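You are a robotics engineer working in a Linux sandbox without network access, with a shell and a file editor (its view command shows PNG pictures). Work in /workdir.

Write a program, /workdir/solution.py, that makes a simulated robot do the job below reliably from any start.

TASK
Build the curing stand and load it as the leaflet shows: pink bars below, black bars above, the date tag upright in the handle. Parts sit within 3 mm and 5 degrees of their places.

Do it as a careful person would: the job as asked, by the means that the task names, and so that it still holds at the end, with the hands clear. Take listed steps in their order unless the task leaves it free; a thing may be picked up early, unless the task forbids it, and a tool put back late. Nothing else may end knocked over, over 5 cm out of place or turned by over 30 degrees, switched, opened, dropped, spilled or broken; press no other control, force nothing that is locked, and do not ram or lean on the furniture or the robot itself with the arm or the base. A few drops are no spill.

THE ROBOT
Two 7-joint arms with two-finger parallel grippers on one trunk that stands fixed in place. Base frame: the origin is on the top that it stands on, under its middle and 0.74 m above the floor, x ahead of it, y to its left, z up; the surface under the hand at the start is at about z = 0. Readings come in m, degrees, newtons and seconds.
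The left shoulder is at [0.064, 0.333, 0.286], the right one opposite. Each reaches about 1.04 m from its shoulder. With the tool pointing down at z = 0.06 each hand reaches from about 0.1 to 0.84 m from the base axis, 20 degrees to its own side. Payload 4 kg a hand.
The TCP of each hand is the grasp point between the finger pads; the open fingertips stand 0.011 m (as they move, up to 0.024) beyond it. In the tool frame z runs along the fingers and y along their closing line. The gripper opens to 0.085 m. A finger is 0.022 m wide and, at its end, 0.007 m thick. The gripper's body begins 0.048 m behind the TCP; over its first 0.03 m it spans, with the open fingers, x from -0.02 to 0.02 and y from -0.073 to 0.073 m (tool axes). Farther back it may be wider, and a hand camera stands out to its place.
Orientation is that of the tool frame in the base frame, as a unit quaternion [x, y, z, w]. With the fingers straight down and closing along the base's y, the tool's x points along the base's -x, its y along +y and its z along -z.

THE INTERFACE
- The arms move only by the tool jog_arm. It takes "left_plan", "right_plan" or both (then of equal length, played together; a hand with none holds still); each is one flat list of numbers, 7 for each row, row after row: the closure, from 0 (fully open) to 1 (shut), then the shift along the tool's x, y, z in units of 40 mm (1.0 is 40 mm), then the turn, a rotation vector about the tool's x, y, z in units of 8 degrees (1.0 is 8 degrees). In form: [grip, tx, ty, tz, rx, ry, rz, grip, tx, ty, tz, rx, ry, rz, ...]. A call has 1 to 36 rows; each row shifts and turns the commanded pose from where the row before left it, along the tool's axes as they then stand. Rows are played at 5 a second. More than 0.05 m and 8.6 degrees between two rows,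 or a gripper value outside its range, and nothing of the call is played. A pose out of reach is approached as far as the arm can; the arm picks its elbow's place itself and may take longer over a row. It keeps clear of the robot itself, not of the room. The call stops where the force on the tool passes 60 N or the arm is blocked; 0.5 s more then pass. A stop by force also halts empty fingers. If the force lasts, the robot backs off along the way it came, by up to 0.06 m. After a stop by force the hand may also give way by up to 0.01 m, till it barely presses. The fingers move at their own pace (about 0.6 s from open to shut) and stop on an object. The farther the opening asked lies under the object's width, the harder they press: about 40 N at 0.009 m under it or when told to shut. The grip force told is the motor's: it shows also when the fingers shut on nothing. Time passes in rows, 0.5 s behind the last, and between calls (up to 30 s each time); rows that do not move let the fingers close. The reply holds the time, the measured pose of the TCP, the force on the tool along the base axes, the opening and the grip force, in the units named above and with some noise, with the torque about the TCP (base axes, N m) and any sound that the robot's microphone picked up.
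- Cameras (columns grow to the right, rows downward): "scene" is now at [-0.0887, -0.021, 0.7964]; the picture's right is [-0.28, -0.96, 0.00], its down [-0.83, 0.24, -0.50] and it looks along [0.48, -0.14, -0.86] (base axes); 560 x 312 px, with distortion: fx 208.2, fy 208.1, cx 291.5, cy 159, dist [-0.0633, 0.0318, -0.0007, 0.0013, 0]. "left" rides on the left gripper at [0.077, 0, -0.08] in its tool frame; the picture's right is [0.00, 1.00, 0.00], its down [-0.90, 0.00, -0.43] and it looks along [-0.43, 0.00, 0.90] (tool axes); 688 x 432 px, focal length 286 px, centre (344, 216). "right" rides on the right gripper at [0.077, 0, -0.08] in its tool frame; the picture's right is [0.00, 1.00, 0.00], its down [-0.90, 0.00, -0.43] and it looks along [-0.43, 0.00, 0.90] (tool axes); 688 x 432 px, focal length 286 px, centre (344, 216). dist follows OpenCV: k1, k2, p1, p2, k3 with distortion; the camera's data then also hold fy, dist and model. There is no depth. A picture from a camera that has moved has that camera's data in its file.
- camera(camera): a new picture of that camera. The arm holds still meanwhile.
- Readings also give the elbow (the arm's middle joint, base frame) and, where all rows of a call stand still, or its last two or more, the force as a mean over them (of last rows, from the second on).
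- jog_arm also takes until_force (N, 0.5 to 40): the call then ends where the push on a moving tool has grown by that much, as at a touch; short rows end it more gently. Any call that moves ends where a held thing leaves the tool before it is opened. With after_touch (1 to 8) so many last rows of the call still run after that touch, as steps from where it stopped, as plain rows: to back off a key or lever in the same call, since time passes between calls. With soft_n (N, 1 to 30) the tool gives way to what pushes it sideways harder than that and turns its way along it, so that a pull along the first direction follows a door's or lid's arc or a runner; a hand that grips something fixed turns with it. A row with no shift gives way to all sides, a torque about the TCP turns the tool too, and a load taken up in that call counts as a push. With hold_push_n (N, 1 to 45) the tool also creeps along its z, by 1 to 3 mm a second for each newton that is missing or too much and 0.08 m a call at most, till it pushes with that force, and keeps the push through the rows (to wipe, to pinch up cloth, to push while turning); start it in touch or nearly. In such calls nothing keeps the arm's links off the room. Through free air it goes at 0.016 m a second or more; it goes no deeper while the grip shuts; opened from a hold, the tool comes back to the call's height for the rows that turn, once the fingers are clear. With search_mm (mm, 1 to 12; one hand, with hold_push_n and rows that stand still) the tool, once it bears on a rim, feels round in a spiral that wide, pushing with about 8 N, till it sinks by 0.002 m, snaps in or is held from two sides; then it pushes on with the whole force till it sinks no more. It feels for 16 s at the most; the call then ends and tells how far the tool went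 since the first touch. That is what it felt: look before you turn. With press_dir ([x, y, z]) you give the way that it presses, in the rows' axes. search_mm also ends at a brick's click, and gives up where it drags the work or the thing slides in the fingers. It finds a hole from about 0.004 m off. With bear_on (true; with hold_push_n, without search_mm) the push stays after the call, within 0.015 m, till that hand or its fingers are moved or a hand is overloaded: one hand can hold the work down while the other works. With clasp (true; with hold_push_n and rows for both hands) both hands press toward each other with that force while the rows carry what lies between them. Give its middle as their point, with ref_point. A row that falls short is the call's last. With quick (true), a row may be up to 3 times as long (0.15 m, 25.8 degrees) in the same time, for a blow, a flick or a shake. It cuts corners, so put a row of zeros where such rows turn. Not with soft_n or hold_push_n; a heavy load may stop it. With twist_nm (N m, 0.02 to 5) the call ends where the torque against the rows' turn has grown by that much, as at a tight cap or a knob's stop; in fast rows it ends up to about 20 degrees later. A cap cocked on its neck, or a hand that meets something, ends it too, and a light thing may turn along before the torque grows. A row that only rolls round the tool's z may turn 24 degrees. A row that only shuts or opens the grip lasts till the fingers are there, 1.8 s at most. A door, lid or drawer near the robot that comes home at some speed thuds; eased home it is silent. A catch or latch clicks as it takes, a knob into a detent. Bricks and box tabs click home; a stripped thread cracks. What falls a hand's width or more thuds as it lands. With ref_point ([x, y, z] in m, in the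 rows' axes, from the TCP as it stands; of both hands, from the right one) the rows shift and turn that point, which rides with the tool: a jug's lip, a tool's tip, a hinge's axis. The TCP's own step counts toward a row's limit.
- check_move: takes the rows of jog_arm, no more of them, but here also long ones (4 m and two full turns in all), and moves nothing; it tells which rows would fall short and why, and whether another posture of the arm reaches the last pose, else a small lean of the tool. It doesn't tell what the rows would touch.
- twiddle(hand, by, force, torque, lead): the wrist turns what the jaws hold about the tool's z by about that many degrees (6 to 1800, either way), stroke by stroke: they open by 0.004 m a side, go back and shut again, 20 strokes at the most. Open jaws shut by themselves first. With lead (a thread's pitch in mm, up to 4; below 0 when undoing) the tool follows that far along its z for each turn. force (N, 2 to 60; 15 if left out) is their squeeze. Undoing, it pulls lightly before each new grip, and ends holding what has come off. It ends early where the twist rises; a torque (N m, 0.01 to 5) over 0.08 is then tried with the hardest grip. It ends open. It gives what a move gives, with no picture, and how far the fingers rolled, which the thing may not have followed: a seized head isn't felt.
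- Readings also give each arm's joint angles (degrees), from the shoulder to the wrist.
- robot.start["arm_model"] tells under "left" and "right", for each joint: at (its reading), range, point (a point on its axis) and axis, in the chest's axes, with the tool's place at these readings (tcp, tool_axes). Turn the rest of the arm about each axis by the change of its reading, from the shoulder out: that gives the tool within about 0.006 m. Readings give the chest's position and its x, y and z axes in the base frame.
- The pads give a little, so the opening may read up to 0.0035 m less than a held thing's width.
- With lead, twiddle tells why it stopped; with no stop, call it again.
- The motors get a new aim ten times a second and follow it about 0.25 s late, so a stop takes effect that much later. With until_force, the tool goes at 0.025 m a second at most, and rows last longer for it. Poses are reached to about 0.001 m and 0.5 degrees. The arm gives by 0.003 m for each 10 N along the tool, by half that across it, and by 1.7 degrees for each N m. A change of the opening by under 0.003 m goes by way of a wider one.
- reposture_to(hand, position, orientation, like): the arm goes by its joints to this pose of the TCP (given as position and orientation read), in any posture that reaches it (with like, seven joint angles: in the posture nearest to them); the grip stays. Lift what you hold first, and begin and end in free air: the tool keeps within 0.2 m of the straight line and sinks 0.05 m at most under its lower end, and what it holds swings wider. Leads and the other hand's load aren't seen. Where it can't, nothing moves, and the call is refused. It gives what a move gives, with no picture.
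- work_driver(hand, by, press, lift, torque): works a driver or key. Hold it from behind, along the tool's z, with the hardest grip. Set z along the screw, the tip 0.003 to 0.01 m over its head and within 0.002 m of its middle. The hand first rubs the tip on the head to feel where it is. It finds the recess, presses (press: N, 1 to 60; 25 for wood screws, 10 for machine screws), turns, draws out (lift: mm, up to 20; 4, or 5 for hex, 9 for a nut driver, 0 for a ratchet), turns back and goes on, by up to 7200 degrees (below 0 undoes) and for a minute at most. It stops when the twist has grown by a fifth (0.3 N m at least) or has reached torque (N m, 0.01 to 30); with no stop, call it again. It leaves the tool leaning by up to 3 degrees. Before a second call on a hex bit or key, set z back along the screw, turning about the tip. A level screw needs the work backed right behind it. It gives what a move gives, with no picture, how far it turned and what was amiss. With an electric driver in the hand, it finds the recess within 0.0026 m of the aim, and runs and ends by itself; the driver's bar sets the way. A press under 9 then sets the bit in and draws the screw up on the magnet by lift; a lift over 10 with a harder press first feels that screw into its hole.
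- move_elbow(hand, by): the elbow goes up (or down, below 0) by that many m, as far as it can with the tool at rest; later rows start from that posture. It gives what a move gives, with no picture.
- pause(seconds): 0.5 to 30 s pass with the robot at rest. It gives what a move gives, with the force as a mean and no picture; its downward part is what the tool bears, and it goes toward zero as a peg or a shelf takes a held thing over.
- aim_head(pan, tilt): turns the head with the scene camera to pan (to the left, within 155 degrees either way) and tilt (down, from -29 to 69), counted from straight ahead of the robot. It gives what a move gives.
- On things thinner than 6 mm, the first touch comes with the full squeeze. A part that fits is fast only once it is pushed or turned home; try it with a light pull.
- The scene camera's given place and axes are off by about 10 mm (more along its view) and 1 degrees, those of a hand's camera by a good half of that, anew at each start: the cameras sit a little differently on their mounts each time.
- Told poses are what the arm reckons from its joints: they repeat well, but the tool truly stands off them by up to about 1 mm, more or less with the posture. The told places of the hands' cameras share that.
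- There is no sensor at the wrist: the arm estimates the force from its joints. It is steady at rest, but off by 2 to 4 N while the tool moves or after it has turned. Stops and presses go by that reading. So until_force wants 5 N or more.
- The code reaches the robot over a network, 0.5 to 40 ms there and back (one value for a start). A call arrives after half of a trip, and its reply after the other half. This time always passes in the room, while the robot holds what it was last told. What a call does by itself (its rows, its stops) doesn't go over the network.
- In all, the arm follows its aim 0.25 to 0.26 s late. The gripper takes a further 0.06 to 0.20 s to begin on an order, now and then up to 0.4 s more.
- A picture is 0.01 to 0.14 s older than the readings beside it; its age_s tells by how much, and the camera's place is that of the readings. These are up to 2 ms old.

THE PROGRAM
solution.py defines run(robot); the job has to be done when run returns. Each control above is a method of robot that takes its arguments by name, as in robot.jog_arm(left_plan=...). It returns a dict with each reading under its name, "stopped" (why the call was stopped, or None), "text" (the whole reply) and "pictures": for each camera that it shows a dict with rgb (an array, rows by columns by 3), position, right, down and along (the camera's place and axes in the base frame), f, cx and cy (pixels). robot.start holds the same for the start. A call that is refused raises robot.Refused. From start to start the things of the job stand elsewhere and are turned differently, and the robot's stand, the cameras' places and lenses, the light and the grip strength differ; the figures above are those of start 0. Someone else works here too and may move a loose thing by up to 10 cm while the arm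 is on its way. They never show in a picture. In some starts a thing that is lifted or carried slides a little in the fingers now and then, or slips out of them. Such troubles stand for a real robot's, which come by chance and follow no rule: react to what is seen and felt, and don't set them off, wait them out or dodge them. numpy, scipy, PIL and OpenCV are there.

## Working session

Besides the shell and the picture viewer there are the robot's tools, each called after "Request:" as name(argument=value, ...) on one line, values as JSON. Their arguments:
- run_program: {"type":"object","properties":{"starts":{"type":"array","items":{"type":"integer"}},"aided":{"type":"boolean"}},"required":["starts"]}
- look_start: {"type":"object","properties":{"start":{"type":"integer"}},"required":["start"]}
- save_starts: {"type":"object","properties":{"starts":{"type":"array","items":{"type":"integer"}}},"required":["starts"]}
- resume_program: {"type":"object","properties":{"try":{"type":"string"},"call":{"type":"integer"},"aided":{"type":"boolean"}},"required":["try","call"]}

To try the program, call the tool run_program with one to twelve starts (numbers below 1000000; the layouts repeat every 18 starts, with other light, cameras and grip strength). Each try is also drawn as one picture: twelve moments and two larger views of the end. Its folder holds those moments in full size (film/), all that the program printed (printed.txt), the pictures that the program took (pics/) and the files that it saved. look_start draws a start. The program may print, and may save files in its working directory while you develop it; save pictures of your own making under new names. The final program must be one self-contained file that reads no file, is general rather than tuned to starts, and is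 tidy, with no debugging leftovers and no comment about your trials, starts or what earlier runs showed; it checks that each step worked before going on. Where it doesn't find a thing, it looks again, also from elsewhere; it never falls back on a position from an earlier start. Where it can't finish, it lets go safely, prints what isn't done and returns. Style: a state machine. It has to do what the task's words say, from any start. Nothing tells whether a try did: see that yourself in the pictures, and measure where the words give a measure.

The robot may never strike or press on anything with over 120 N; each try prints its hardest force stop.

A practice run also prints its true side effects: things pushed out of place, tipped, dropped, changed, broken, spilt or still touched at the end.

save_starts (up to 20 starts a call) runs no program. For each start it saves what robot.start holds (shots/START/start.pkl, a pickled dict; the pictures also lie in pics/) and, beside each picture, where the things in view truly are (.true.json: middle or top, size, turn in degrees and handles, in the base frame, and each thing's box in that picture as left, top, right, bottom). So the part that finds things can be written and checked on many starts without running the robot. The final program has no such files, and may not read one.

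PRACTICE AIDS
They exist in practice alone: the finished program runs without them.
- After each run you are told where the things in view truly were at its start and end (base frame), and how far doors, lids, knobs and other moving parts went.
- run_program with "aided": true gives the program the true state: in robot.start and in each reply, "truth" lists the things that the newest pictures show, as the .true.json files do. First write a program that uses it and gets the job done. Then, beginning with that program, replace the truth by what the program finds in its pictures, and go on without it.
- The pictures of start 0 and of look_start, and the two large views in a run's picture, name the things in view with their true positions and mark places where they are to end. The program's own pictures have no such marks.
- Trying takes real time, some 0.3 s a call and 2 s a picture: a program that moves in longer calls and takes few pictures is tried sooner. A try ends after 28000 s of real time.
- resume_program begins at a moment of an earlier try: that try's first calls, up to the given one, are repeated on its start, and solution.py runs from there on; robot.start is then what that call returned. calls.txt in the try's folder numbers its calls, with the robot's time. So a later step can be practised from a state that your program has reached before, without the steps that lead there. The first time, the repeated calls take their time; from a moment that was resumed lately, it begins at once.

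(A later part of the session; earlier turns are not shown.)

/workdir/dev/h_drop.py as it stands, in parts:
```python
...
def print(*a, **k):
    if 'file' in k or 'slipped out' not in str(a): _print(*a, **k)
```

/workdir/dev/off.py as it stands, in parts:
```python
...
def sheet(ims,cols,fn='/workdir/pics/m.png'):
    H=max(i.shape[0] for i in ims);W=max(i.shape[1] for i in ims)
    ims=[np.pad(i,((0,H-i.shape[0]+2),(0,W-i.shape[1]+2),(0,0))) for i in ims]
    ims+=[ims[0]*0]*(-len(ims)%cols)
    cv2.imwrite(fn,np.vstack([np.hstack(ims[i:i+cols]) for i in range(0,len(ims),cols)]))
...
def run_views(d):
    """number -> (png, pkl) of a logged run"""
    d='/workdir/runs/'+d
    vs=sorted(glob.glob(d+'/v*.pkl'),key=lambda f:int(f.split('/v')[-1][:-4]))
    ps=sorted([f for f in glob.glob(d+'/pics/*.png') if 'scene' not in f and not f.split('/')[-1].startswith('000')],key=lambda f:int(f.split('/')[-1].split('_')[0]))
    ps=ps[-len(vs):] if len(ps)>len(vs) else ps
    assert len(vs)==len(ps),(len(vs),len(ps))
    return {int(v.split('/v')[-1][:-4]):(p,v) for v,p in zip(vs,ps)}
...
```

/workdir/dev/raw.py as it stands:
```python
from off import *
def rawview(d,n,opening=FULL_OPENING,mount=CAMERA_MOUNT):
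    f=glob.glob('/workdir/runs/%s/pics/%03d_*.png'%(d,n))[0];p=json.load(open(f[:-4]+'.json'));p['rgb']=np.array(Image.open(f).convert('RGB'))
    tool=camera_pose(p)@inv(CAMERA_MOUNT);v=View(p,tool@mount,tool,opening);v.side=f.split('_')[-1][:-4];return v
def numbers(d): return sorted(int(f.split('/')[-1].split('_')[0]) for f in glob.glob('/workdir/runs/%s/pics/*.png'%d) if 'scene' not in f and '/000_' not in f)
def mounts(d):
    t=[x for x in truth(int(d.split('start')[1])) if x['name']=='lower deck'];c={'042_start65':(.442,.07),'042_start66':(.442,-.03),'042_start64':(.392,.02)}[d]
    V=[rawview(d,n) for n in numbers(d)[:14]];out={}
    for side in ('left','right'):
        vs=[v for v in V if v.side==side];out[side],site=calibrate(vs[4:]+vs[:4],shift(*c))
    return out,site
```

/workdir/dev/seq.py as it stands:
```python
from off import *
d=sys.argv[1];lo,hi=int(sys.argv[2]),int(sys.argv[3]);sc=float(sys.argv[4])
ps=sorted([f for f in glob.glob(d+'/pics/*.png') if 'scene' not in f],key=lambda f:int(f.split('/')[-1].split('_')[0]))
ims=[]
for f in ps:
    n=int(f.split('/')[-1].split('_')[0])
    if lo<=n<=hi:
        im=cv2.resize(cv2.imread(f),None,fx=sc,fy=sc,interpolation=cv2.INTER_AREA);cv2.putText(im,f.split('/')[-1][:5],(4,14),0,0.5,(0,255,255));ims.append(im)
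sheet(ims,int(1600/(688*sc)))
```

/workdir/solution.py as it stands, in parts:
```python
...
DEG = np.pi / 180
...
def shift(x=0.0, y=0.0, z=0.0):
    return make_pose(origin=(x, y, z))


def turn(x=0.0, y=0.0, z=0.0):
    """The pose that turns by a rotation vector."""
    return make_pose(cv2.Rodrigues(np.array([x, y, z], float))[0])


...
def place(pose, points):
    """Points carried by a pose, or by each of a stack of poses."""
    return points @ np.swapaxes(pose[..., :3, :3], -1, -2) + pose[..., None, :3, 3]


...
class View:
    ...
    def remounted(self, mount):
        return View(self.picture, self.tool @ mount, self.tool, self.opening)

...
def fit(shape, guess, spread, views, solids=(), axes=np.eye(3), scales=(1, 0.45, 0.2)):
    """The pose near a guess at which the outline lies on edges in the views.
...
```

View /workdir/runs/043_start75/film.png

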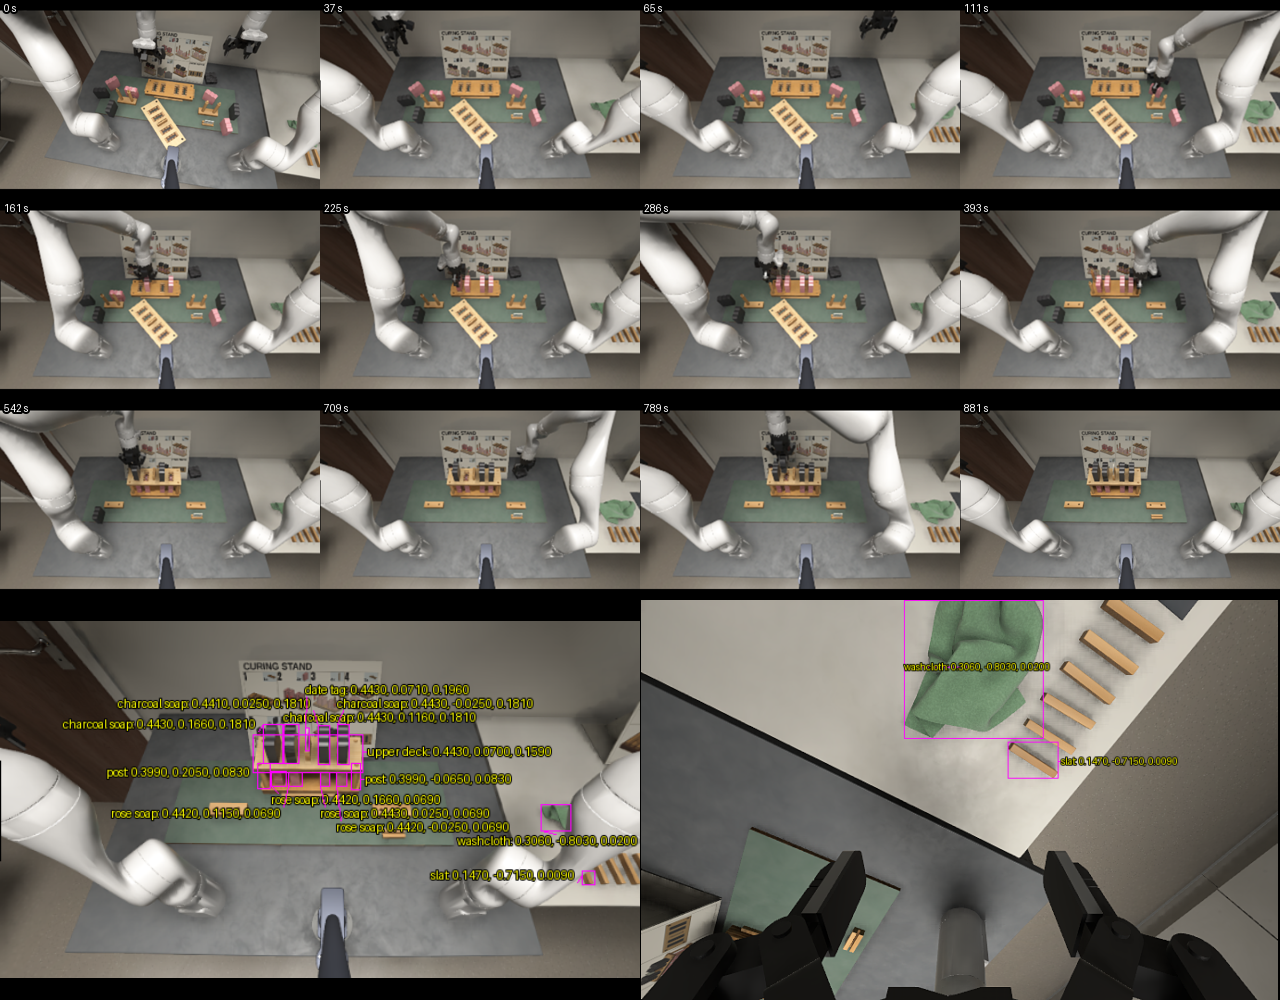

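View /workdir/runs/043_start76/film.png

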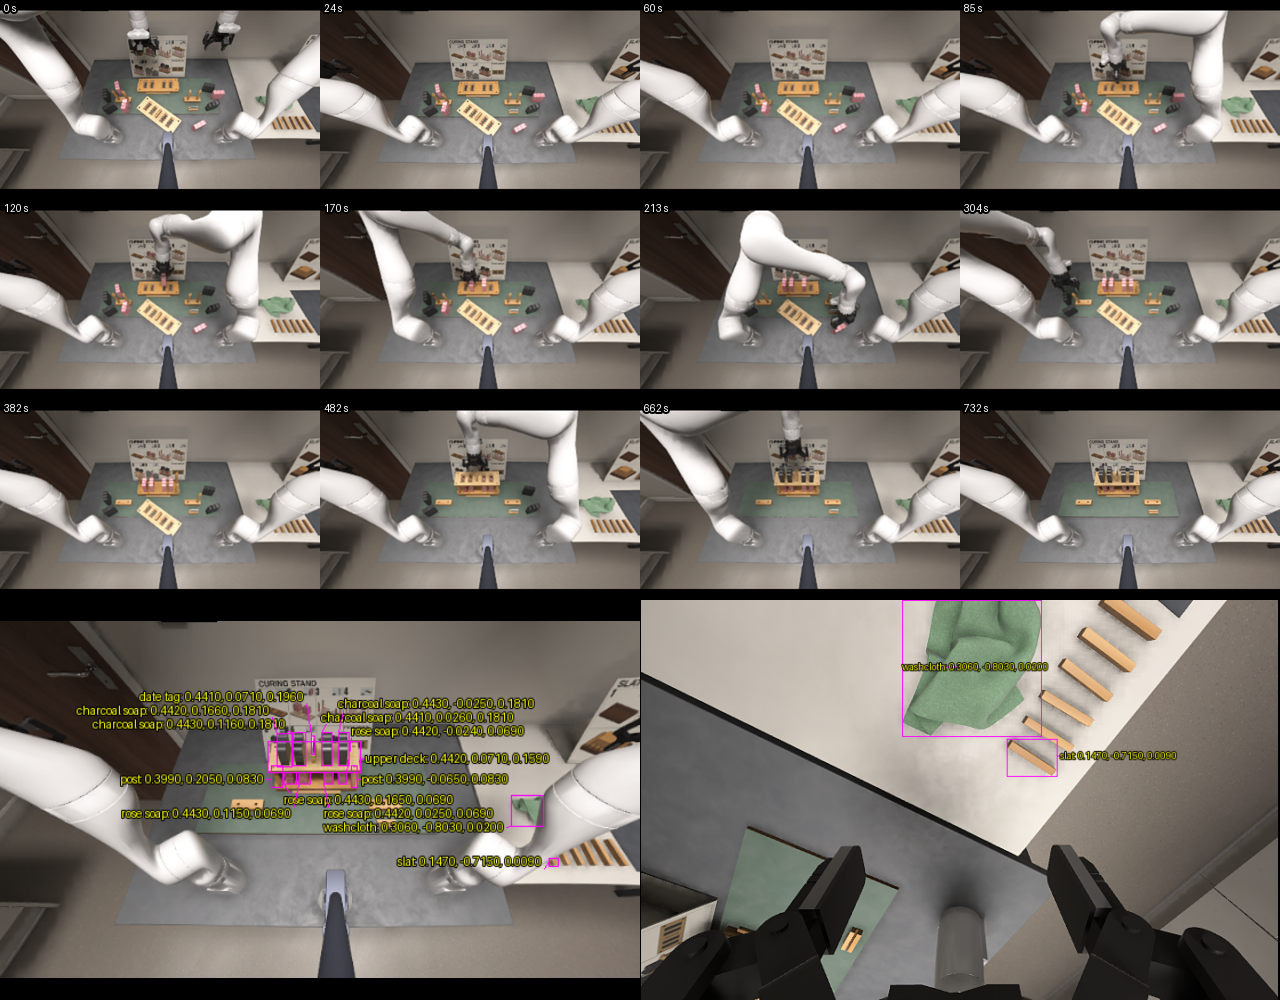

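```bash
cd /workdir/dev; cat > t_z.py <<'E'
from off import *
ims=[]
for d in sys.argv[1:]:
    ps=sorted([f for f in glob.glob(d+'/pics/*.png') if 'scene' not in f],key=lambda f:int(f.split('/')[-1].split('_')[0]))
    for f in ps[-4:]:
        im=cv2.imread(f);im=(255*(im/255.)**0.7).astype('u1')[:,140:550].copy()
        cv2.putText(im,d.split('start')[1]+' '+f.split('/')[-1][:5],(4,18),0,0.6,(0,255,255),2);ims.append(im)
sheet(ims,4,'/workdir/pics/posts.png')
E
python t_z.py ../runs/043_start75 ../runs/043_start76; ls ../runs/043_start75/pics/*.png | sed 's/.*\///' | tr '\n' ' ' | cut -c1-2500; awk '$2>590 && $2<760' ../runs/043_start75/calls.txt | tr '\n' ';' | cut -c1-3000
```

```text
000_left.png 000_right.png 000_scene.png 009_scene.png 011_left.png 014_left.png 018_left.png 020_left.png 023_left.png 026_left.png 029_left.png 033_right.png 036_right.png 040_right.png 042_right.png 046_right.png 050_right.png 053_right.png 056_right.png 063_right.png 067_right.png 069_right.png 075_right.png 081_right.png 085_left.png 092_left.png 095_left.png 097_left.png 103_left.png 109_left.png 111_left.png 118_left.png 122_left.png 124_left.png 129_left.png 135_left.png 137_left.png 144_left.png 147_left.png 150_left.png 155_left.png 160_left.png 163_left.png 165_left.png 167_left.png 170_left.png 176_left.png 180_left.png 182_left.png 187_left.png 193_left.png 195_left.png 202_left.png 205_left.png 207_left.png 212_left.png 218_left.png 223_right.png 229_right.png 232_right.png 234_right.png 240_right.png 245_right.png 247_right.png 254_right.png 257_right.png 259_right.png 265_right.png 270_right.png 272_right.png 275_right.png 278_right.png 280_right.png 286_right.png 289_right.png 291_right.png 297_right.png 302_right.png 304_right.png 306_right.png 309_right.png 311_right.png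 317_right.png 320_right.png 323_right.png 329_right.png 331_right.png 336_right.png 341_right.png 346_left.png 352_left.png 357_left.png 359_left.png 365_left.png 370_left.png 372_left.png 378_left.png 382_left.png 384_left.png 389_left.png 394_left.png 396_left.png 411_right.png 414_right.png 416_right.png 418_right.png 425_right.png 432_right.png 434_right.png 436_right.png 438_right.png 445_right.png 448_right.png 450_right.png 453_right.png 458_right.png 460_right.png 467_right.png 470_right.png 472_right.png 475_right.png 480_right.png 482_right.png 488_right.png 492_right.png 494_right.png 499_right.png 504_right.png 506_right.png 508_right.png 510_right.png 516_left.png 522_left.png 525_left.png 527_left.png 532_left.png 537_left.png 539_left.png 541_left.png 543_left.png 
351 603.6 s jog_arm;352 603.6 s camera;353 605.4 s jog_arm;354 606.5 s jog_arm;355 608.4 s jog_arm;356 610.1 s jog_arm;357 611.6 s jog_arm;358 614.0 s jog_arm;359 616.5 s jog_arm;360 617.6 s jog_arm;361 618.7 s jog_arm;362 626.5 s jog_arm;363 627.6 s jog_arm;364 628.8 s move_elbow;365 633.8 s jog_arm;366 633.8 s camera;367 637.8 s jog_arm;368 637.8 s camera;369 641.8 s jog_arm;370 641.8 s camera;371 659.4 s jog_arm;372 659.4 s camera;373 661.2 s jog_arm;374 662.3 s jog_arm;375 664.2 s jog_arm;376 665.4 s jog_arm;377 667.1 s jog_arm;378 668.4 s jog_arm;379 668.4 s camera;380 670.3 s jog_arm;381 671.0 s jog_arm;382 673.4 s jog_arm;383 674.7 s jog_arm;384 679.3 s jog_arm;385 679.3 s camera;386 683.3 s jog_arm;387 683.3 s camera;388 687.3 s jog_arm;389 687.3 s camera;390 704.5 s jog_arm;391 704.5 s camera;392 706.3 s jog_arm;393 707.4 s jog_arm;394 709.4 s jog_arm;395 711.1 s jog_arm;396 712.4 s jog_arm;397 712.4 s camera;398 714.6 s jog_arm;399 719.0 s jog_arm;400 719.0 s camera;401 721.6 s jog_arm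;402 721.6 s camera;403 723.0 s jog_arm;404 724.4 s jog_arm;405 724.4 s camera;406 725.8 s jog_arm;407 727.7 s jog_arm;408 729.9 s jog_arm;409 731.0 s jog_arm;410 731.1 s camera;411 740.0 s jog_arm;412 740.0 s camera;413 741.8 s jog_arm;414 742.9 s jog_arm;415 744.6 s jog_arm;416 746.6 s jog_arm;417 747.9 s jog_arm;418 747.9 s camera;419 749.8 s jog_arm;420 757.0 s jog_arm;421 757.0 s camera;422 759.4 s jog_arm;423 759.4 s camera;
```

View /workdir/pics/posts.png

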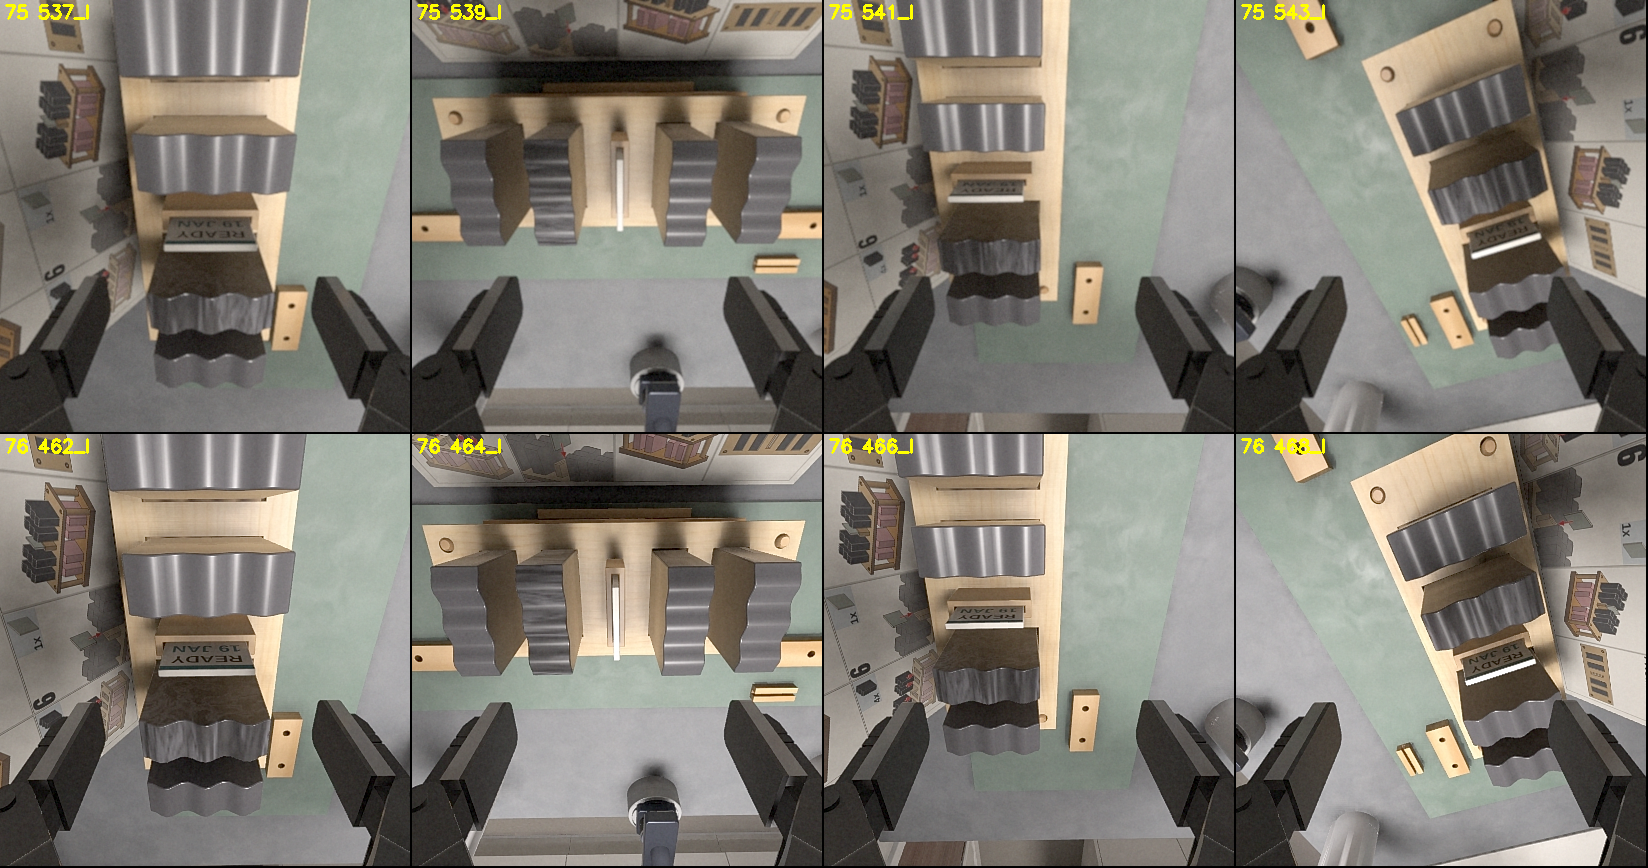

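```bash
cd /workdir/dev; python seq.py ../runs/043_start75 396 460 0.55
```

```text
(no output)
```

View /workdir/pics/m.png

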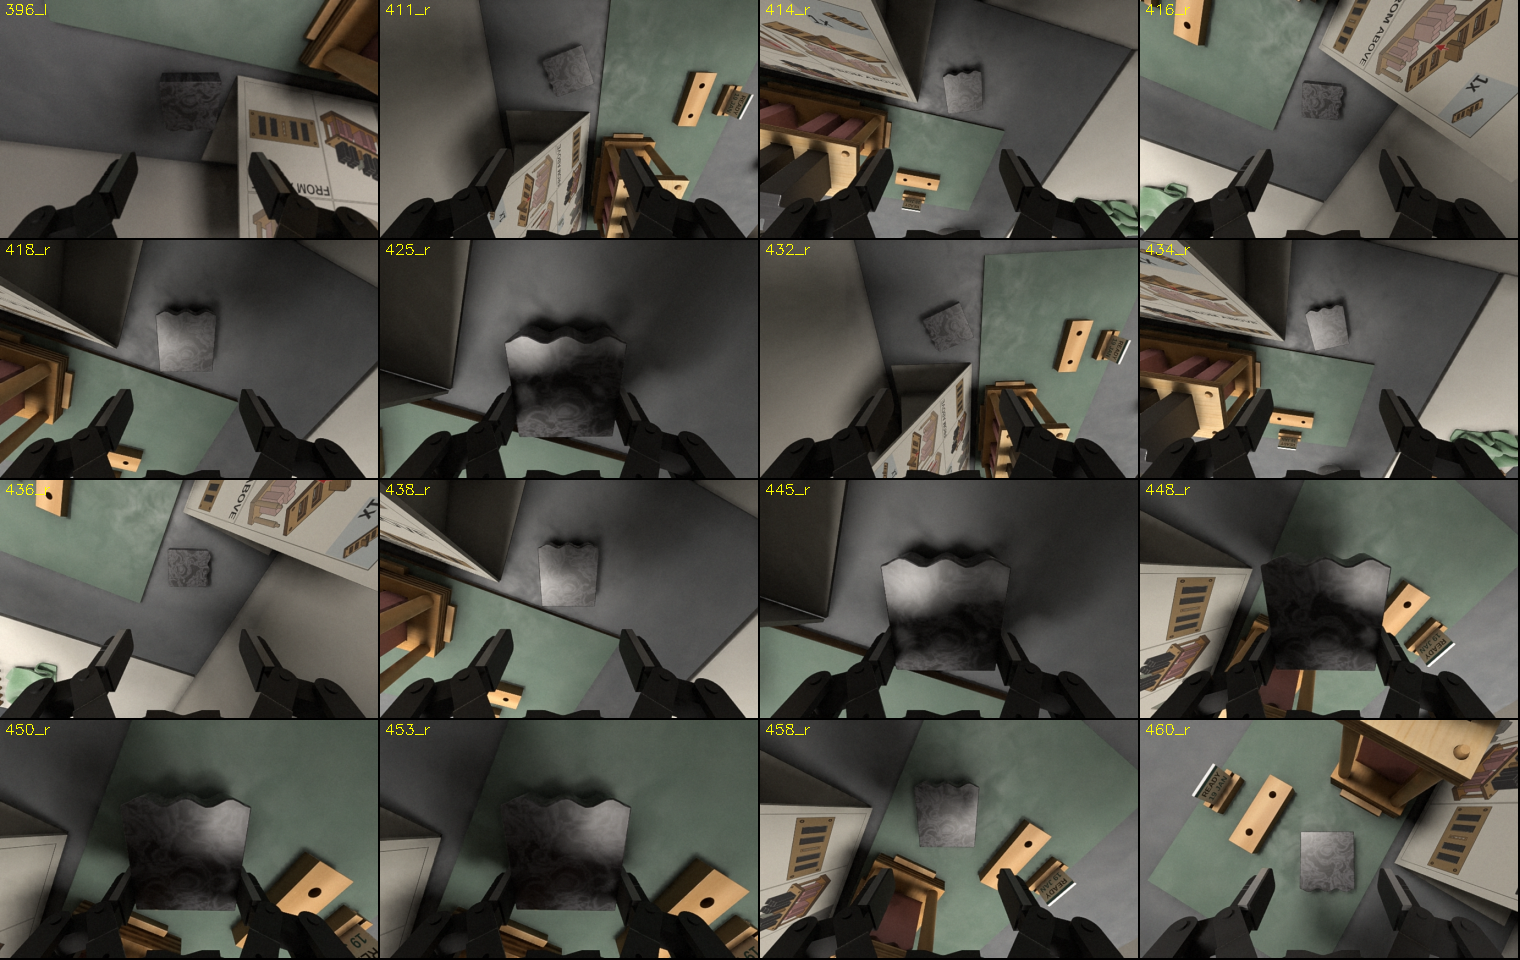

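```bash
cd /workdir/dev; sed -i "s/c={'042_start65'/c={'043_start75':(.442,.07),'042_start65'/" raw.py; cat > t_w.py <<'E'
from raw import *
d='043_start75';M,site=mounts(d)
print([ (g.width,round(g.lean,2),g.cost) for g in BLACK_BAR.grasps][:40])
print(len(BLACK_BAR.rests),[type(r) for r in BLACK_BAR.rests[0]])
for n in (396,411,414,416,418,432,434,436,438):
    v=rawview(d,n);v=v.remounted(M[v.side])
    best=None
    for dx,dy,yaw,flip in product((-0.02,0,0.02),(-0.03,-0.015,0,0.015),np.arange(0,360,90)+12,(90,-90)):
        p=shift(0.586+dx,-0.193+dy,0.014)@turn(z=yaw*DEG)@turn(y=flip*DEG)
        for q in (p,shift(0.586+dx,-0.193+dy,0.014)@turn(z=yaw*DEG)@turn(x=flip*DEG)):
            if np.ptp(place(q,BLACK_BAR.corners if hasattr(BLACK_BAR,'corners') else BLACK_BAR.hull)[:,2])>0.035: continue
            f=fit(BLACK_BAR,q,(0.008,0.008,0.0005,0.003,0.003,0.1),[v],[])
            if best is None or f.merit>best.merit: best=f
    c=best.pose
    print(n,v.side,'%.2f/%d'%(best.support,best.count),np.round(c[:3,3],4).tolist(),np.round(np.degrees(np.arctan2(c[1,2],c[0,2])),1))
E
grep -n "^class Shape" -A32 ../solution.py | head -60; timeout 300 python t_w.py
```

```text
614:class Shape:
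615-    """A kind of part.
616-
617-    `rests` lists how it can lie about: the half size and the height of the outline that it
618-    shows from above, and the poses over the ground that have this outline.  `steepest` is the
619-    greatest lean of a grasp with which it is put into its seat, and `push` the force for that.
620-    `lookalikes` are the turns that leave its box about the same, and `tint` tells how far its
621-    colour can be relied on.
622-    """
623-    name: str
624-    colour: str
625-    outline: object
626-    solids: np.ndarray
627-    rests: tuple = ()
628-    grasps: tuple = ()
629-    steepest: float = 31 * DEG
630-    push: float = 8.0
631-    symmetries: tuple = (np.eye(4), turn(z=np.pi))
632-    lookalikes: tuple = (np.eye(4),)
633-    tint: float = 0.6
634-    bright_top: bool = False
635-
636-    def __post_init__(self):
637-        self.grasps = [grasp for grasp in self.grasps
638-                       if not overlap(place(grasp.tool, hand_points(grasp.width + 0.002)), 1.02 * self.solids)]
639-
640-    @property
641-    def screens(self):
642-        return self.solids[1:] if self.bright_top else self.solids[:0]
643-
644-    @cached_property
645-    def points(self):
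646-        return np.vstack([skin(solid, 0.008) for solid in self.solids])
[(np.float64(0.028), np.float64(3.14), 1.2000000000000002), (np.float64(0.028), np.float64(3.14), 1.6800000000000002), (np.float64(0.028), np.float64(2.36), 1.2000000000000002), (np.float64(0.028), np.float64(2.36), 1.6800000000000002), (np.float64(0.028), np.float64(2.09), 1.2000000000000002), (np.float64(0.028), np.float64(2.09), 1.6800000000000002), (np.float64(0.028), np.float64(1.57), 1.2000000000000002), (np.float64(0.028), np.float64(1.57), 1.6800000000000002), (np.float64(0.028), np.float64(1.05), 1.2000000000000002), (np.float64(0.028), np.float64(1.05), 1.6800000000000002), (np.float64(0.028), np.float64(0.79), np.float64(1.1780972450961724)), (np.float64(0.028), np.float64(0.79), np.float64(1.6580972450961724)), (np.float64(0.028), np.float64(0.52), np.float64(1.3853981633974484)), (np.float64(0.028), np.float64(0.52), np.float64(1.2353981633974485)), (np.float64(0.028), np.float64(0.52), np.float64(1.0853981633974483)), (np.float64(0.028), np.float64(0.52), np.float64(0.9353981633974483)), (np.float64(0.028), np.float64(0.52), np.float64(0.7853981633974483)), (np.float64(0.028), np.float64(0.52), np.float64(0.9353981633974483)), (np.float64(0.028), np.float64(0.52), np.float64(1.0853981633974483)), (np.float64(0.028), np.float64(0.52), np.float64(1.2353981633974485)), (np.float64(0.028), np.float64(0.52), np.float64(1.3853981633974484)), (np.float64(0.028), np.float64(0.52), np.float64(1.8653981633974484)), (np.float64(0.028), np.float64(0.52), np.float64(1.7153981633974484)), (np.float64(0.028), np.float64(0.52), np.float64(1.5653981633974483)), (np.float64(0.028), np.float64(0.52), np.float64(1.4153981633974482)), (np.float64(0.028), np.float64(0.52), np.float64(1.2653981633974483)),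 (np.float64(0.028), np.float64(0.52), np.float64(1.4153981633974482)), (np.float64(0.028), np.float64(0.52), np.float64(1.5653981633974483)), (np.float64(0.028), np.float64(0.52), np.float64(1.7153981633974484)), (np.float64(0.028), np.float64(0.52), np.float64(1.8653981633974484)), (np.float64(0.028), np.float64(0.26), np.float64(0.9926990816987241)), (np.float64(0.028), np.float64(0.26), np.float64(0.8426990816987242)), (np.float64(0.028), np.float64(0.26), np.float64(0.6926990816987242)), (np.float64(0.028), np.float64(0.26), np.float64(0.5426990816987242)), (np.float64(0.028), np.float64(0.26), np.float64(0.39269908169872414)), (np.float64(0.028), np.float64(0.26), np.float64(0.5426990816987242)), (np.float64(0.028), np.float64(0.26), np.float64(0.6926990816987242)), (np.float64(0.028), np.float64(0.26), np.float64(0.8426990816987242)), (np.float64(0.028), np.float64(0.26), np.float64(0.9926990816987241)), (np.float64(0.028), np.float64(0.26), np.float64(1.4726990816987242))]
2 [<class 'numpy.ndarray'>, <class 'numpy.float64'>, <class 'list'>]Traceback (most recent call last):
  File "/workdir/dev/t_w.py", line 11, in <module>
    if np.ptp(place(q,BLACK_BAR.corners if hasattr(BLACK_BAR,'corners') else BLACK_BAR.hull)[:,2])>0.035: continue
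                                                                             ^^^^^^^^^^^^^^
AttributeError: 'Shape' object has no attribute 'hull'
```

Request:
run_program(starts=[79,80,81,82,83,84,85,86])

```text
start 79: the program ran to its end; ended at 785 s after 454 calls; force stops 0; side effects: none; picture: runs/044_start79/film.png
truly, at the start (base frame, m): upper deck middle [0.24, 0.046, 0.035], turned -90.0 degrees; post middle [0.322, 0.235, 0.077], turned -90.0 degrees; post middle [0.322, 0.3, 0.077], turned -90.0 degrees; post middle [0.322, -0.195, 0.077], turned -90.0 degrees; post middle [0.322, -0.26, 0.077], turned -90.0 degrees; rose soap middle [0.538, 0.523, 0.042], turned 67.0 degrees; rose soap middle [0.318, -0.339, 0.051], turned 95.0 degrees; rose soap middle [0.238, 0.225, 0.051], turned 179.0 degrees; rose soap middle [0.481, -0.266, 0.051], turned 107.0 degrees; charcoal soap middle [0.159, -0.258, 0.014], turned -77.0 degrees; charcoal soap middle [0.261, 0.348, 0.051], turned -34.0 degrees; charcoal soap middle [0.462, -0.392, 0.051], turned -46.0 degrees; charcoal soap middle [0.446, 0.251, 0.051], turned -21.0 degrees; date tag middle [0.25, -0.227, 0.036], turned -90.0 degrees; leaflet middle [0.632, 0.02, 0.133], turned -90.0 degrees; lower deck middle [0.442, 0.02, 0.021], turned -90.0 degrees
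truly, at the end (base frame, m): upper deck middle [0.443, 0.019, 0.159], turned -90.0 degrees; post middle [0.485, 0.155, 0.083], turned 30.0 degrees; post middle [0.399, 0.155, 0.083], turned 180.0 degrees; post middle [0.485, -0.115, 0.083], turned -120.0 degrees; post middle [0.399, -0.115, 0.083], turned 150.0 degrees; rose soap middle [0.443, 0.115, 0.069], turned 0.0 degrees; rose soap middle [0.442, -0.075, 0.069], turned -180.0 degrees; rose soap middle [0.442, 0.066, 0.069], turned -180.0 degrees; rose soap middle [0.442, -0.025, 0.069], turned -180.0 degrees; charcoal soap middle [0.444, 0.064, 0.181], turned -180.0 degrees; charcoal soap middle [0.442, -0.025, 0.181], turned -180.0 degrees; charcoal soap middle [0.444, -0.076, 0.181], turned 0.0 degrees; charcoal soap middle [0.443, 0.114, 0.181], turned 0.0 degrees; date tag middle [0.443, 0.019, 0.196], turned 0.0 degrees; washcloth middle [0.306, -0.853, 0.02], its own corners [[0.313, -0.857, 0.003], [0.36, -0.958, 0.003], [0.207, -0.831, 0.003], [0.35, -0.712, 0.004]], 32% lying open; slat middle [0.147, -0.765, 0.009], turned -92.0 degrees
the stand is built and loaded

start 80: the program ran to its end; ended at 1801 s after 972 calls; force stops 0; side effects: none; picture: runs/044_start80/film.png
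truly, at the start (base frame, m): upper deck middle [0.202, -0.037, 0.034], turned 65.0 degrees; post middle [0.322, 0.185, 0.077], turned -90.0 degrees; post middle [0.322, 0.25, 0.077], turned -90.0 degrees; post middle [0.322, -0.245, 0.077], turned -90.0 degrees; post middle [0.322, -0.31, 0.077], turned -90.0 degrees; rose soap middle [0.303, 0.359, 0.051], turned -88.0 degrees; rose soap middle [0.285, -0.25, 0.051], turned -92.0 degrees; rose soap middle [0.483, 0.28, 0.051], turned -177.0 degrees; rose soap middle [0.32, -0.412, 0.051], turned -161.0 degrees; charcoal soap middle [0.509, -0.377, 0.051], turned 44.0 degrees; charcoal soap middle [0.241, 0.165, 0.051], turned 164.0 degrees; charcoal soap middle [0.396, -0.293, 0.051], turned 10.0 degrees; charcoal soap middle [0.391, 0.358, 0.051], turned 126.0 degrees; date tag middle [0.25, -0.277, 0.036], turned -90.0 degrees; leaflet middle [0.632, -0.03, 0.133], turned -90.0 degrees; lower deck middle [0.442, -0.03, 0.021], turned -90.0 degrees
truly, at the end (base frame, m): upper deck middle [0.443, -0.029, 0.159], turned 90.0 degrees; post middle [0.485, 0.105, 0.083], turned 60.0 degrees; post middle [0.399, 0.105, 0.083], turned 30.0 degrees; post middle [0.485, -0.165, 0.083], turned 61.0 degrees; post middle [0.399, -0.165, 0.083], turned -60.0 degrees; rose soap middle [0.442, 0.065, 0.069], turned -179.0 degrees; rose soap middle [0.442, -0.076, 0.069], turned -180.0 degrees; rose soap middle [0.443, 0.014, 0.069], turned -180.0 degrees; rose soap middle [0.442, -0.125, 0.069], turned -179.0 degrees; charcoal soap middle [0.442, -0.073, 0.181], turned 0.0 degrees; charcoal soap middle [0.444, -0.124, 0.181], turned -180.0 degrees; charcoal soap middle [0.443, 0.016, 0.181], turned 0.0 degrees; charcoal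 soap middle [0.444, 0.065, 0.181], turned -180.0 degrees; date tag middle [0.443, -0.029, 0.196], turned 0.0 degrees; slat middle [0.147, -0.815, 0.009], turned -92.0 degrees; washcloth middle [0.306, -0.903, 0.02], its own corners [[0.314, -0.907, 0.003], [0.36, -1.008, 0.003], [0.207, -0.881, 0.003], [0.35, -0.762, 0.004]], 32% lying open
survey: the lower deck does not show well enough
survey: the lower deck does not show well enough
survey: the lower deck does not show well enough
survey: the lower deck does not show well enough
survey: the lower deck does not show well enough
survey: the lower deck does not show well enough
survey: the lower deck does not show well enough
survey: the lower deck does not show well enough
survey: the lower deck does not show well enough
survey: the lower deck does not show well enough
survey: the lower deck does not show well enough
survey: the lower deck does not show well enough
survey: the lower deck does not show well enough
survey: the lower deck does not show well enough
survey: the lower deck does not show well enough
survey: the lower deck does not show well enough
survey: the lower deck does not show well enough
survey: the lower deck does not show well enough
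survey: the lower deck does not show well enough
survey: the lower deck does not show well enough
survey: the lower deck does not show well enough
survey: the lower deck does not show well enough
survey: the lower deck does not show well enough
survey: the lower deck does not show well enough
survey: the lower deck does not show well enough
survey: the lower deck does not show well enough
carry: the right arm was stopped: stopped in row 15 (right hand): the held thing left the tool; the commanded pose is now the measured one
carry: the left arm was stopped: stopped in row 7 (left hand): the held thing left the tool; the commanded pose is now the measured one
carry: the left arm was stopped: stopped in row 13 (left hand): the held thing left the tool; the commanded pose is now the measured one
the stand is built and loaded

start 81: the program ran to its end; ended at 817 s after 466 calls; force stops 0; side effects: none; picture: runs/044_start81/film.png
truly, at the start (base frame, m): upper deck middle [0.282, -0.03, 0.035], turned -90.0 degrees; post middle [0.322, 0.185, 0.077], turned -90.0 degrees; post middle [0.322, 0.25, 0.077], turned -90.0 degrees; post middle [0.322, -0.245, 0.077], turned -90.0 degrees; post middle [0.322, -0.31, 0.077], turned -90.0 degrees; rose soap middle [0.271, 0.299, 0.051], turned 103.0 degrees; rose soap middle [0.573, -0.459, 0.014], turned 37.0 degrees; rose soap middle [0.234, 0.199, 0.051], turned 62.0 degrees; rose soap middle [0.429, -0.278, 0.051], turned -10.0 degrees; charcoal soap middle [0.148, -0.305, 0.042], turned 99.0 degrees; charcoal soap middle [0.458, 0.318, 0.051], turned -9.0 degrees; charcoal soap middle [0.443, -0.524, 0.042], turned 24.0 degrees; charcoal soap middle [0.337, 0.331, 0.051], turned 114.0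 degrees; date tag middle [0.25, -0.277, 0.036], turned -90.0 degrees; leaflet middle [0.632, -0.03, 0.133], turned -90.0 degrees; lower deck middle [0.442, -0.03, 0.021], turned -90.0 degrees
truly, at the end (base frame, m): upper deck middle [0.443, -0.03, 0.159], turned 90.0 degrees; post middle [0.485, 0.105, 0.083], turned 30.0 degrees; post middle [0.399, 0.105, 0.083], turned -162.0 degrees; post middle [0.485, -0.165, 0.083], turned 120.0 degrees; post middle [0.399, -0.165, 0.083], turned -7.0 degrees; rose soap middle [0.443, -0.124, 0.069], turned 0.0 degrees; rose soap middle [0.443, 0.066, 0.069], turned -180.0 degrees; rose soap middle [0.443, -0.075, 0.069], turned 0.0 degrees; rose soap middle [0.442, 0.016, 0.069], turned 0.0 degrees; charcoal soap middle [0.442, -0.075, 0.181], turned 0.0 degrees; charcoal soap middle [0.444, 0.065, 0.181], turned 0.0 degrees; charcoal soap middle [0.443, -0.125, 0.181], turned 0.0 degrees; charcoal soap middle [0.443, 0.016, 0.181], turned -180.0 degrees; date tag middle [0.441, -0.03, 0.196], turned 0.0 degrees; slat middle [0.147, -0.815, 0.009], turned -92.0 degrees; washcloth middle [0.306, -0.903, 0.02], its own corners [[0.314, -0.907, 0.003], [0.36, -1.008, 0.003], [0.207, -0.881, 0.003], [0.35, -0.762, 0.004]], 32% lying open
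carry: the right arm was stopped: stopped in row 7 (right hand): the held thing left the tool; the commanded pose is now the measured one
the stand is built and loaded

start 82: the program ran to its end; ended at 791 s after 457 calls; force stops 0; side effects: none; picture: runs/044_start82/film.png
truly, at the start (base frame, m): upper deck middle [0.13, 0.059, 0.032], turned 87.0 degrees; post middle [0.272, 0.235, 0.077], turned -90.0 degrees; post middle [0.272, 0.3, 0.077], turned -90.0 degrees; post middle [0.272, -0.195, 0.077], turned -90.0 degrees; post middle [0.272, -0.26, 0.077], turned -90.0 degrees; rose soap middle [0.529, 0.427, 0.042], turned 118.0 degrees; rose soap middle [0.255, -0.09, 0.051], turned -34.0 degrees; rose soap middle [0.444, 0.304, 0.051], turned -115.0 degrees; rose soap middle [0.401, -0.374, 0.051], turned 117.0 degrees; charcoal soap middle [0.524, -0.286, 0.014], turned -135.0 degrees; charcoal soap middle [0.281, 0.074, 0.051], turned -99.0 degrees; charcoal soap middle [0.018, -0.158, 0.042], turned 25.0 degrees; charcoal soap middle [0.27, 0.413, 0.051], turned -52.0 degrees; date tag middle [0.2, -0.227, 0.036], turned -90.0 degrees; leaflet middle [0.582, 0.02, 0.133], turned -90.0 degrees; lower deck middle [0.392, 0.02, 0.021], turned -90.0 degrees
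truly, at the end (base frame, m): upper deck middle [0.392, 0.021, 0.159], turned 90.0 degrees; post middle [0.435, -0.115, 0.083], turned -120.0 degrees; post middle [0.349, 0.155, 0.083], turned -150.0 degrees; post middle [0.435, 0.155, 0.083], turned 90.0 degrees; post middle [0.349, -0.115, 0.083], turned -90.0 degrees; rose soap middle [0.392, -0.024, 0.069], turned -180.0 degrees; rose soap middle [0.393, -0.075, 0.069], turned 0.0 degrees; rose soap middle [0.392, 0.115, 0.069], turned 0.0 degrees; rose soap middle [0.393, 0.066, 0.069], turned -180.0 degrees; charcoal soap middle [0.393, 0.066, 0.181], turned -179.0 degrees; charcoal soap middle [0.392, -0.023, 0.181], turned -180.0 degrees; charcoal soap middle [0.392, 0.116, 0.181], turned 0.0 degrees; charcoal soap middle [0.393, -0.073, 0.181], turned -180.0 degrees; date tag middle [0.392, 0.021, 0.196], turned -179.0 degrees; washcloth middle [0.256, -0.854, 0.02], its own corners [[0.263, -0.857, 0.003], [0.31, -0.958, 0.003], [0.157, -0.831, 0.003], [0.3, -0.712, 0.004]], 32% lying open; slat middle [0.097, -0.765, 0.009], turned -92.0 degrees
the stand is built and loaded

start 83: the program ran to its end; ended at 824 s after 470 calls; force stops 0; side effects: none; picture: runs/044_start83/film.png
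truly, at the start (base frame, m): upper deck middle [0.211, 0.07, 0.035], turned 68.0 degrees; post middle [0.322, 0.285, 0.077], turned -90.0 degrees; post middle [0.322, 0.35, 0.077], turned -90.0 degrees; post middle [0.322, -0.145, 0.077], turned -90.0 degrees; post middle [0.322, -0.21, 0.077], turned -90.0 degrees; rose soap middle [0.285, 0.311, 0.051], turned 90.0 degrees; rose soap middle [0.292, -0.33, 0.051], turned 175.0 degrees; rose soap middle [0.504, 0.328, 0.051], turned 87.0 degrees; rose soap middle [0.266, -0.259, 0.051], turned 77.0 degrees; charcoal soap middle [0.445, -0.405, 0.019], turned 43.0 degrees; charcoal soap middle [0.291, 0.425, 0.051], turned -148.0 degrees; charcoal soap middle [0.581, -0.252, 0.014], turned 88.0 degrees; charcoal soap middle [0.23, 0.34, 0.051], turned -79.0 degrees; date tag middle [0.25, -0.177, 0.036], turned -90.0 degrees; leaflet middle [0.632, 0.07, 0.133], turned -90.0 degrees; lower deck middle [0.442, 0.07, 0.021], turned -90.0 degrees
truly, at the end (base frame, m): upper deck middle [0.442, 0.07, 0.159], turned 90.0 degrees; post middle [0.399, 0.205, 0.083], turned -149.0 degrees; post middle [0.485, 0.205, 0.083], turned -30.0 degrees; post middle [0.399, -0.065, 0.083], turned 150.0 degrees; rose soap middle [0.442, 0.025, 0.069], turned 0.0 degrees; rose soap middle [0.442, -0.025, 0.069], turned -180.0 degrees; rose soap middle [0.442, 0.115, 0.069], turned 179.0 degrees; rose soap middle [0.442, 0.165, 0.069], turned -180.0 degrees; charcoal soap middle [0.443, 0.025, 0.181], turned 0.0 degrees; charcoal soap middle [0.441, -0.025, 0.181], turned 0.0 degrees; charcoal soap middle [0.443, 0.165, 0.181], turned 180.0 degrees; charcoal soap middle [0.442, 0.115, 0.181], turned 0.0 degrees; date tag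 middle [0.442, 0.069, 0.196], turned 180.0 degrees; washcloth middle [0.306, -0.803, 0.02], its own corners [[0.313, -0.807, 0.003], [0.36, -0.908, 0.003], [0.207, -0.781, 0.003], [0.35, -0.662, 0.004]], 32% lying open; slat middle [0.147, -0.715, 0.009], turned -92.0 degrees
the stand is built and loaded

start 84: the program ran to its end; ended at 700 s after 408 calls; force stops 0; side effects: none; picture: runs/044_start84/film.png
truly, at the start (base frame, m): upper deck middle [0.254, -0.003, 0.035], turned 87.0 degrees; post middle [0.322, 0.185, 0.077], turned -90.0 degrees; post middle [0.322, 0.25, 0.077], turned -90.0 degrees; post middle [0.322, -0.245, 0.077], turned -90.0 degrees; post middle [0.322, -0.31, 0.077], turned -90.0 degrees; rose soap middle [0.234, 0.239, 0.051], turned -37.0 degrees; rose soap middle [0.437, -0.235, 0.051], turned 0.0 degrees; rose soap middle [0.419, 0.204, 0.051], turned 169.0 degrees; rose soap middle [0.307, -0.392, 0.051], turned -151.0 degrees; charcoal soap middle [0.395, -0.404, 0.051], turned -94.0 degrees; charcoal soap middle [0.361, 0.29, 0.051], turned 178.0 degrees; charcoal soap middle [0.61, -0.393, 0.042], turned -91.0 degrees; charcoal soap middle [0.401, 0.364, 0.051], turned 79.0 degrees; date tag middle [0.25, -0.277, 0.036], turned -90.0 degrees; leaflet middle [0.632, -0.03, 0.133], turned -90.0 degrees; lower deck middle [0.442, -0.03, 0.021], turned -90.0 degrees
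truly, at the end (base frame, m): upper deck middle [0.443, -0.03, 0.159], turned 90.0 degrees; post middle [0.485, 0.106, 0.083], turned 49.0 degrees; post middle [0.399, 0.105, 0.083], turned -120.0 degrees; post middle [0.485, -0.165, 0.083], turned 120.0 degrees; post middle [0.399, -0.165, 0.083], turned 0.0 degrees; rose soap middle [0.443, -0.074, 0.069], turned -180.0 degrees; rose soap middle [0.442, 0.016, 0.069], turned 0.0 degrees; rose soap middle [0.442, 0.065, 0.069], turned -180.0 degrees; rose soap middle [0.442, -0.125, 0.069], turned 0.0 degrees; charcoal soap middle [0.444, -0.125, 0.181], turned 0.0 degrees; charcoal soap middle [0.443, -0.075, 0.181], turned 180.0 degrees; charcoal soap middle [0.443, 0.015, 0.181], turned -1.0 degrees; charcoal soap middle [0.443, 0.065, 0.181], turned -180.0 degrees; date tag middle [0.443, -0.03, 0.196], turned 0.0 degrees; slat middle [0.147, -0.815, 0.009], turned -92.0 degrees; washcloth middle [0.306, -0.903, 0.02], its own corners [[0.314, -0.907, 0.003], [0.36, -1.008, 0.003], [0.207, -0.881, 0.003], [0.35, -0.762, 0.004]], 32% lying open
the stand is built and loaded

start 85: the program ran to its end; ended at 808 s after 461 calls; force stops 0; side effects: none; picture: runs/044_start85/film.png
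truly, at the start (base frame, m): upper deck middle [0.232, 0.02, 0.035], turned -90.0 degrees; post middle [0.272, 0.235, 0.077], turned -90.0 degrees; post middle [0.272, 0.3, 0.077], turned -90.0 degrees; post middle [0.272, -0.195, 0.077], turned -90.0 degrees; post middle [0.272, -0.26, 0.077], turned -90.0 degrees; rose soap middle [0.351, 0.288, 0.051], turned -52.0 degrees; rose soap middle [0.121, -0.031, 0.042], turned -38.0 degrees; rose soap middle [0.537, 0.413, 0.042], turned -167.0 degrees; rose soap middle [0.377, -0.183, 0.051], turned -60.0 degrees; charcoal soap middle [0.545, -0.406, 0.014], turned 86.0 degrees; charcoal soap middle [0.267, 0.383, 0.051], turned 175.0 degrees; charcoal soap middle [0.285, -0.349, 0.051], turned -29.0 degrees; charcoal soap middle [0.423, 0.37, 0.051], turned 179.0 degrees; date tag middle [0.2, -0.227, 0.036], turned -90.0 degrees; lower deck middle [0.392, 0.02, 0.021], turned -90.0 degrees; leaflet middle [0.583, 0.039, 0.133], turned -91.0 degrees
truly, at the end (base frame, m): upper deck middle [0.393, 0.021, 0.159], turned 90.0 degrees; post middle [0.349, 0.155, 0.083], turned 150.0 degrees; post middle [0.435, 0.155, 0.083], turned 60.0 degrees; post middle [0.349, -0.115, 0.083], turned -90.0 degrees; rose soap middle [0.392, 0.115, 0.069], turned 0.0 degrees; rose soap middle [0.393, -0.075, 0.069], turned 0.0 degrees; rose soap middle [0.392, -0.025, 0.069], turned 180.0 degrees; rose soap middle [0.393, 0.066, 0.069], turned 0.0 degrees; charcoal soap middle [0.394, -0.074, 0.181], turned 180.0 degrees; charcoal soap middle [0.393, 0.116, 0.181], turned -180.0 degrees; charcoal soap middle [0.392, 0.066, 0.181], turned -180.0 degrees; charcoal soap middle [0.393, -0.025, 0.181], turned 180.0 degrees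; date tag middle [0.393, 0.021, 0.196], turned -180.0 degrees; washcloth middle [0.256, -0.854, 0.02], its own corners [[0.263, -0.857, 0.003], [0.31, -0.958, 0.003], [0.157, -0.831, 0.003], [0.3, -0.712, 0.004]], 32% lying open; slat middle [0.097, -0.765, 0.009], turned -92.0 degrees
the stand is built and loaded

start 86: the program ran to its end; ended at 793 s after 463 calls; force stops 0; side effects: none; picture: runs/044_start86/film.png
truly, at the start (base frame, m): upper deck middle [0.282, 0.02, 0.035], turned -90.0 degrees; post middle [0.322, 0.235, 0.077], turned -90.0 degrees; post middle [0.322, 0.3, 0.077], turned -90.0 degrees; post middle [0.322, -0.195, 0.077], turned -90.0 degrees; post middle [0.322, -0.26, 0.077], turned -90.0 degrees; rose soap middle [0.513, 0.267, 0.051], turned 171.0 degrees; rose soap middle [0.488, -0.447, 0.042], turned -88.0 degrees; rose soap middle [0.502, 0.516, 0.042], turned 148.0 degrees; rose soap middle [0.134, -0.117, 0.042], turned 48.0 degrees; charcoal soap middle [0.404, -0.251, 0.051], turned -24.0 degrees; charcoal soap middle [0.256, 0.37, 0.051], turned 80.0 degrees; charcoal soap middle [0.494, -0.3, 0.051], turned -90.0 degrees; charcoal soap middle [0.39, 0.413, 0.051], turned -152.0 degrees; date tag middle [0.25, -0.227, 0.036], turned -90.0 degrees; lower deck middle [0.442, 0.02, 0.021], turned -90.0 degrees; leaflet middle [0.632, 0.02, 0.133], turned -90.0 degrees
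truly, at the end (base frame, m): upper deck middle [0.443, 0.021, 0.159], turned -90.0 degrees; post middle [0.485, 0.155, 0.083], turned 30.0 degrees; post middle [0.399, 0.155, 0.083], turned -180.0 degrees; post middle [0.485, -0.115, 0.083], turned -60.0 degrees; post middle [0.399, -0.115, 0.083], turned -180.0 degrees; rose soap middle [0.443, 0.115, 0.069], turned 180.0 degrees; rose soap middle [0.442, -0.024, 0.069], turned 0.0 degrees; rose soap middle [0.442, 0.066, 0.069], turned -180.0 degrees; rose soap middle [0.443, -0.075, 0.069], turned -180.0 degrees; charcoal soap middle [0.443, 0.065, 0.181], turned 0.0 degrees; charcoal soap middle [0.444, -0.025, 0.181], turned 0.0 degrees; charcoal soap middle [0.444, -0.073, 0.181], turned 0.0 degrees; charcoal soap middle [0.444, 0.116, 0.181], turned 180.0 degrees; date tag middle [0.442, 0.02, 0.196], turned 0.0 degrees; washcloth middle [0.306, -0.853, 0.02], its own corners [[0.313, -0.857, 0.003], [0.36, -0.958, 0.003], [0.207, -0.831, 0.003], [0.35, -0.712, 0.004]], 32% lying open; slat middle [0.147, -0.765, 0.009], turned -92.0 degrees
align: the black bar has slid too far in the fingers
carry: the left arm was stopped: stopped in row 15 (left hand): the held thing left the tool; the commanded pose is now the measured one
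carry: the left arm finds no way
the stand is built and loaded
```

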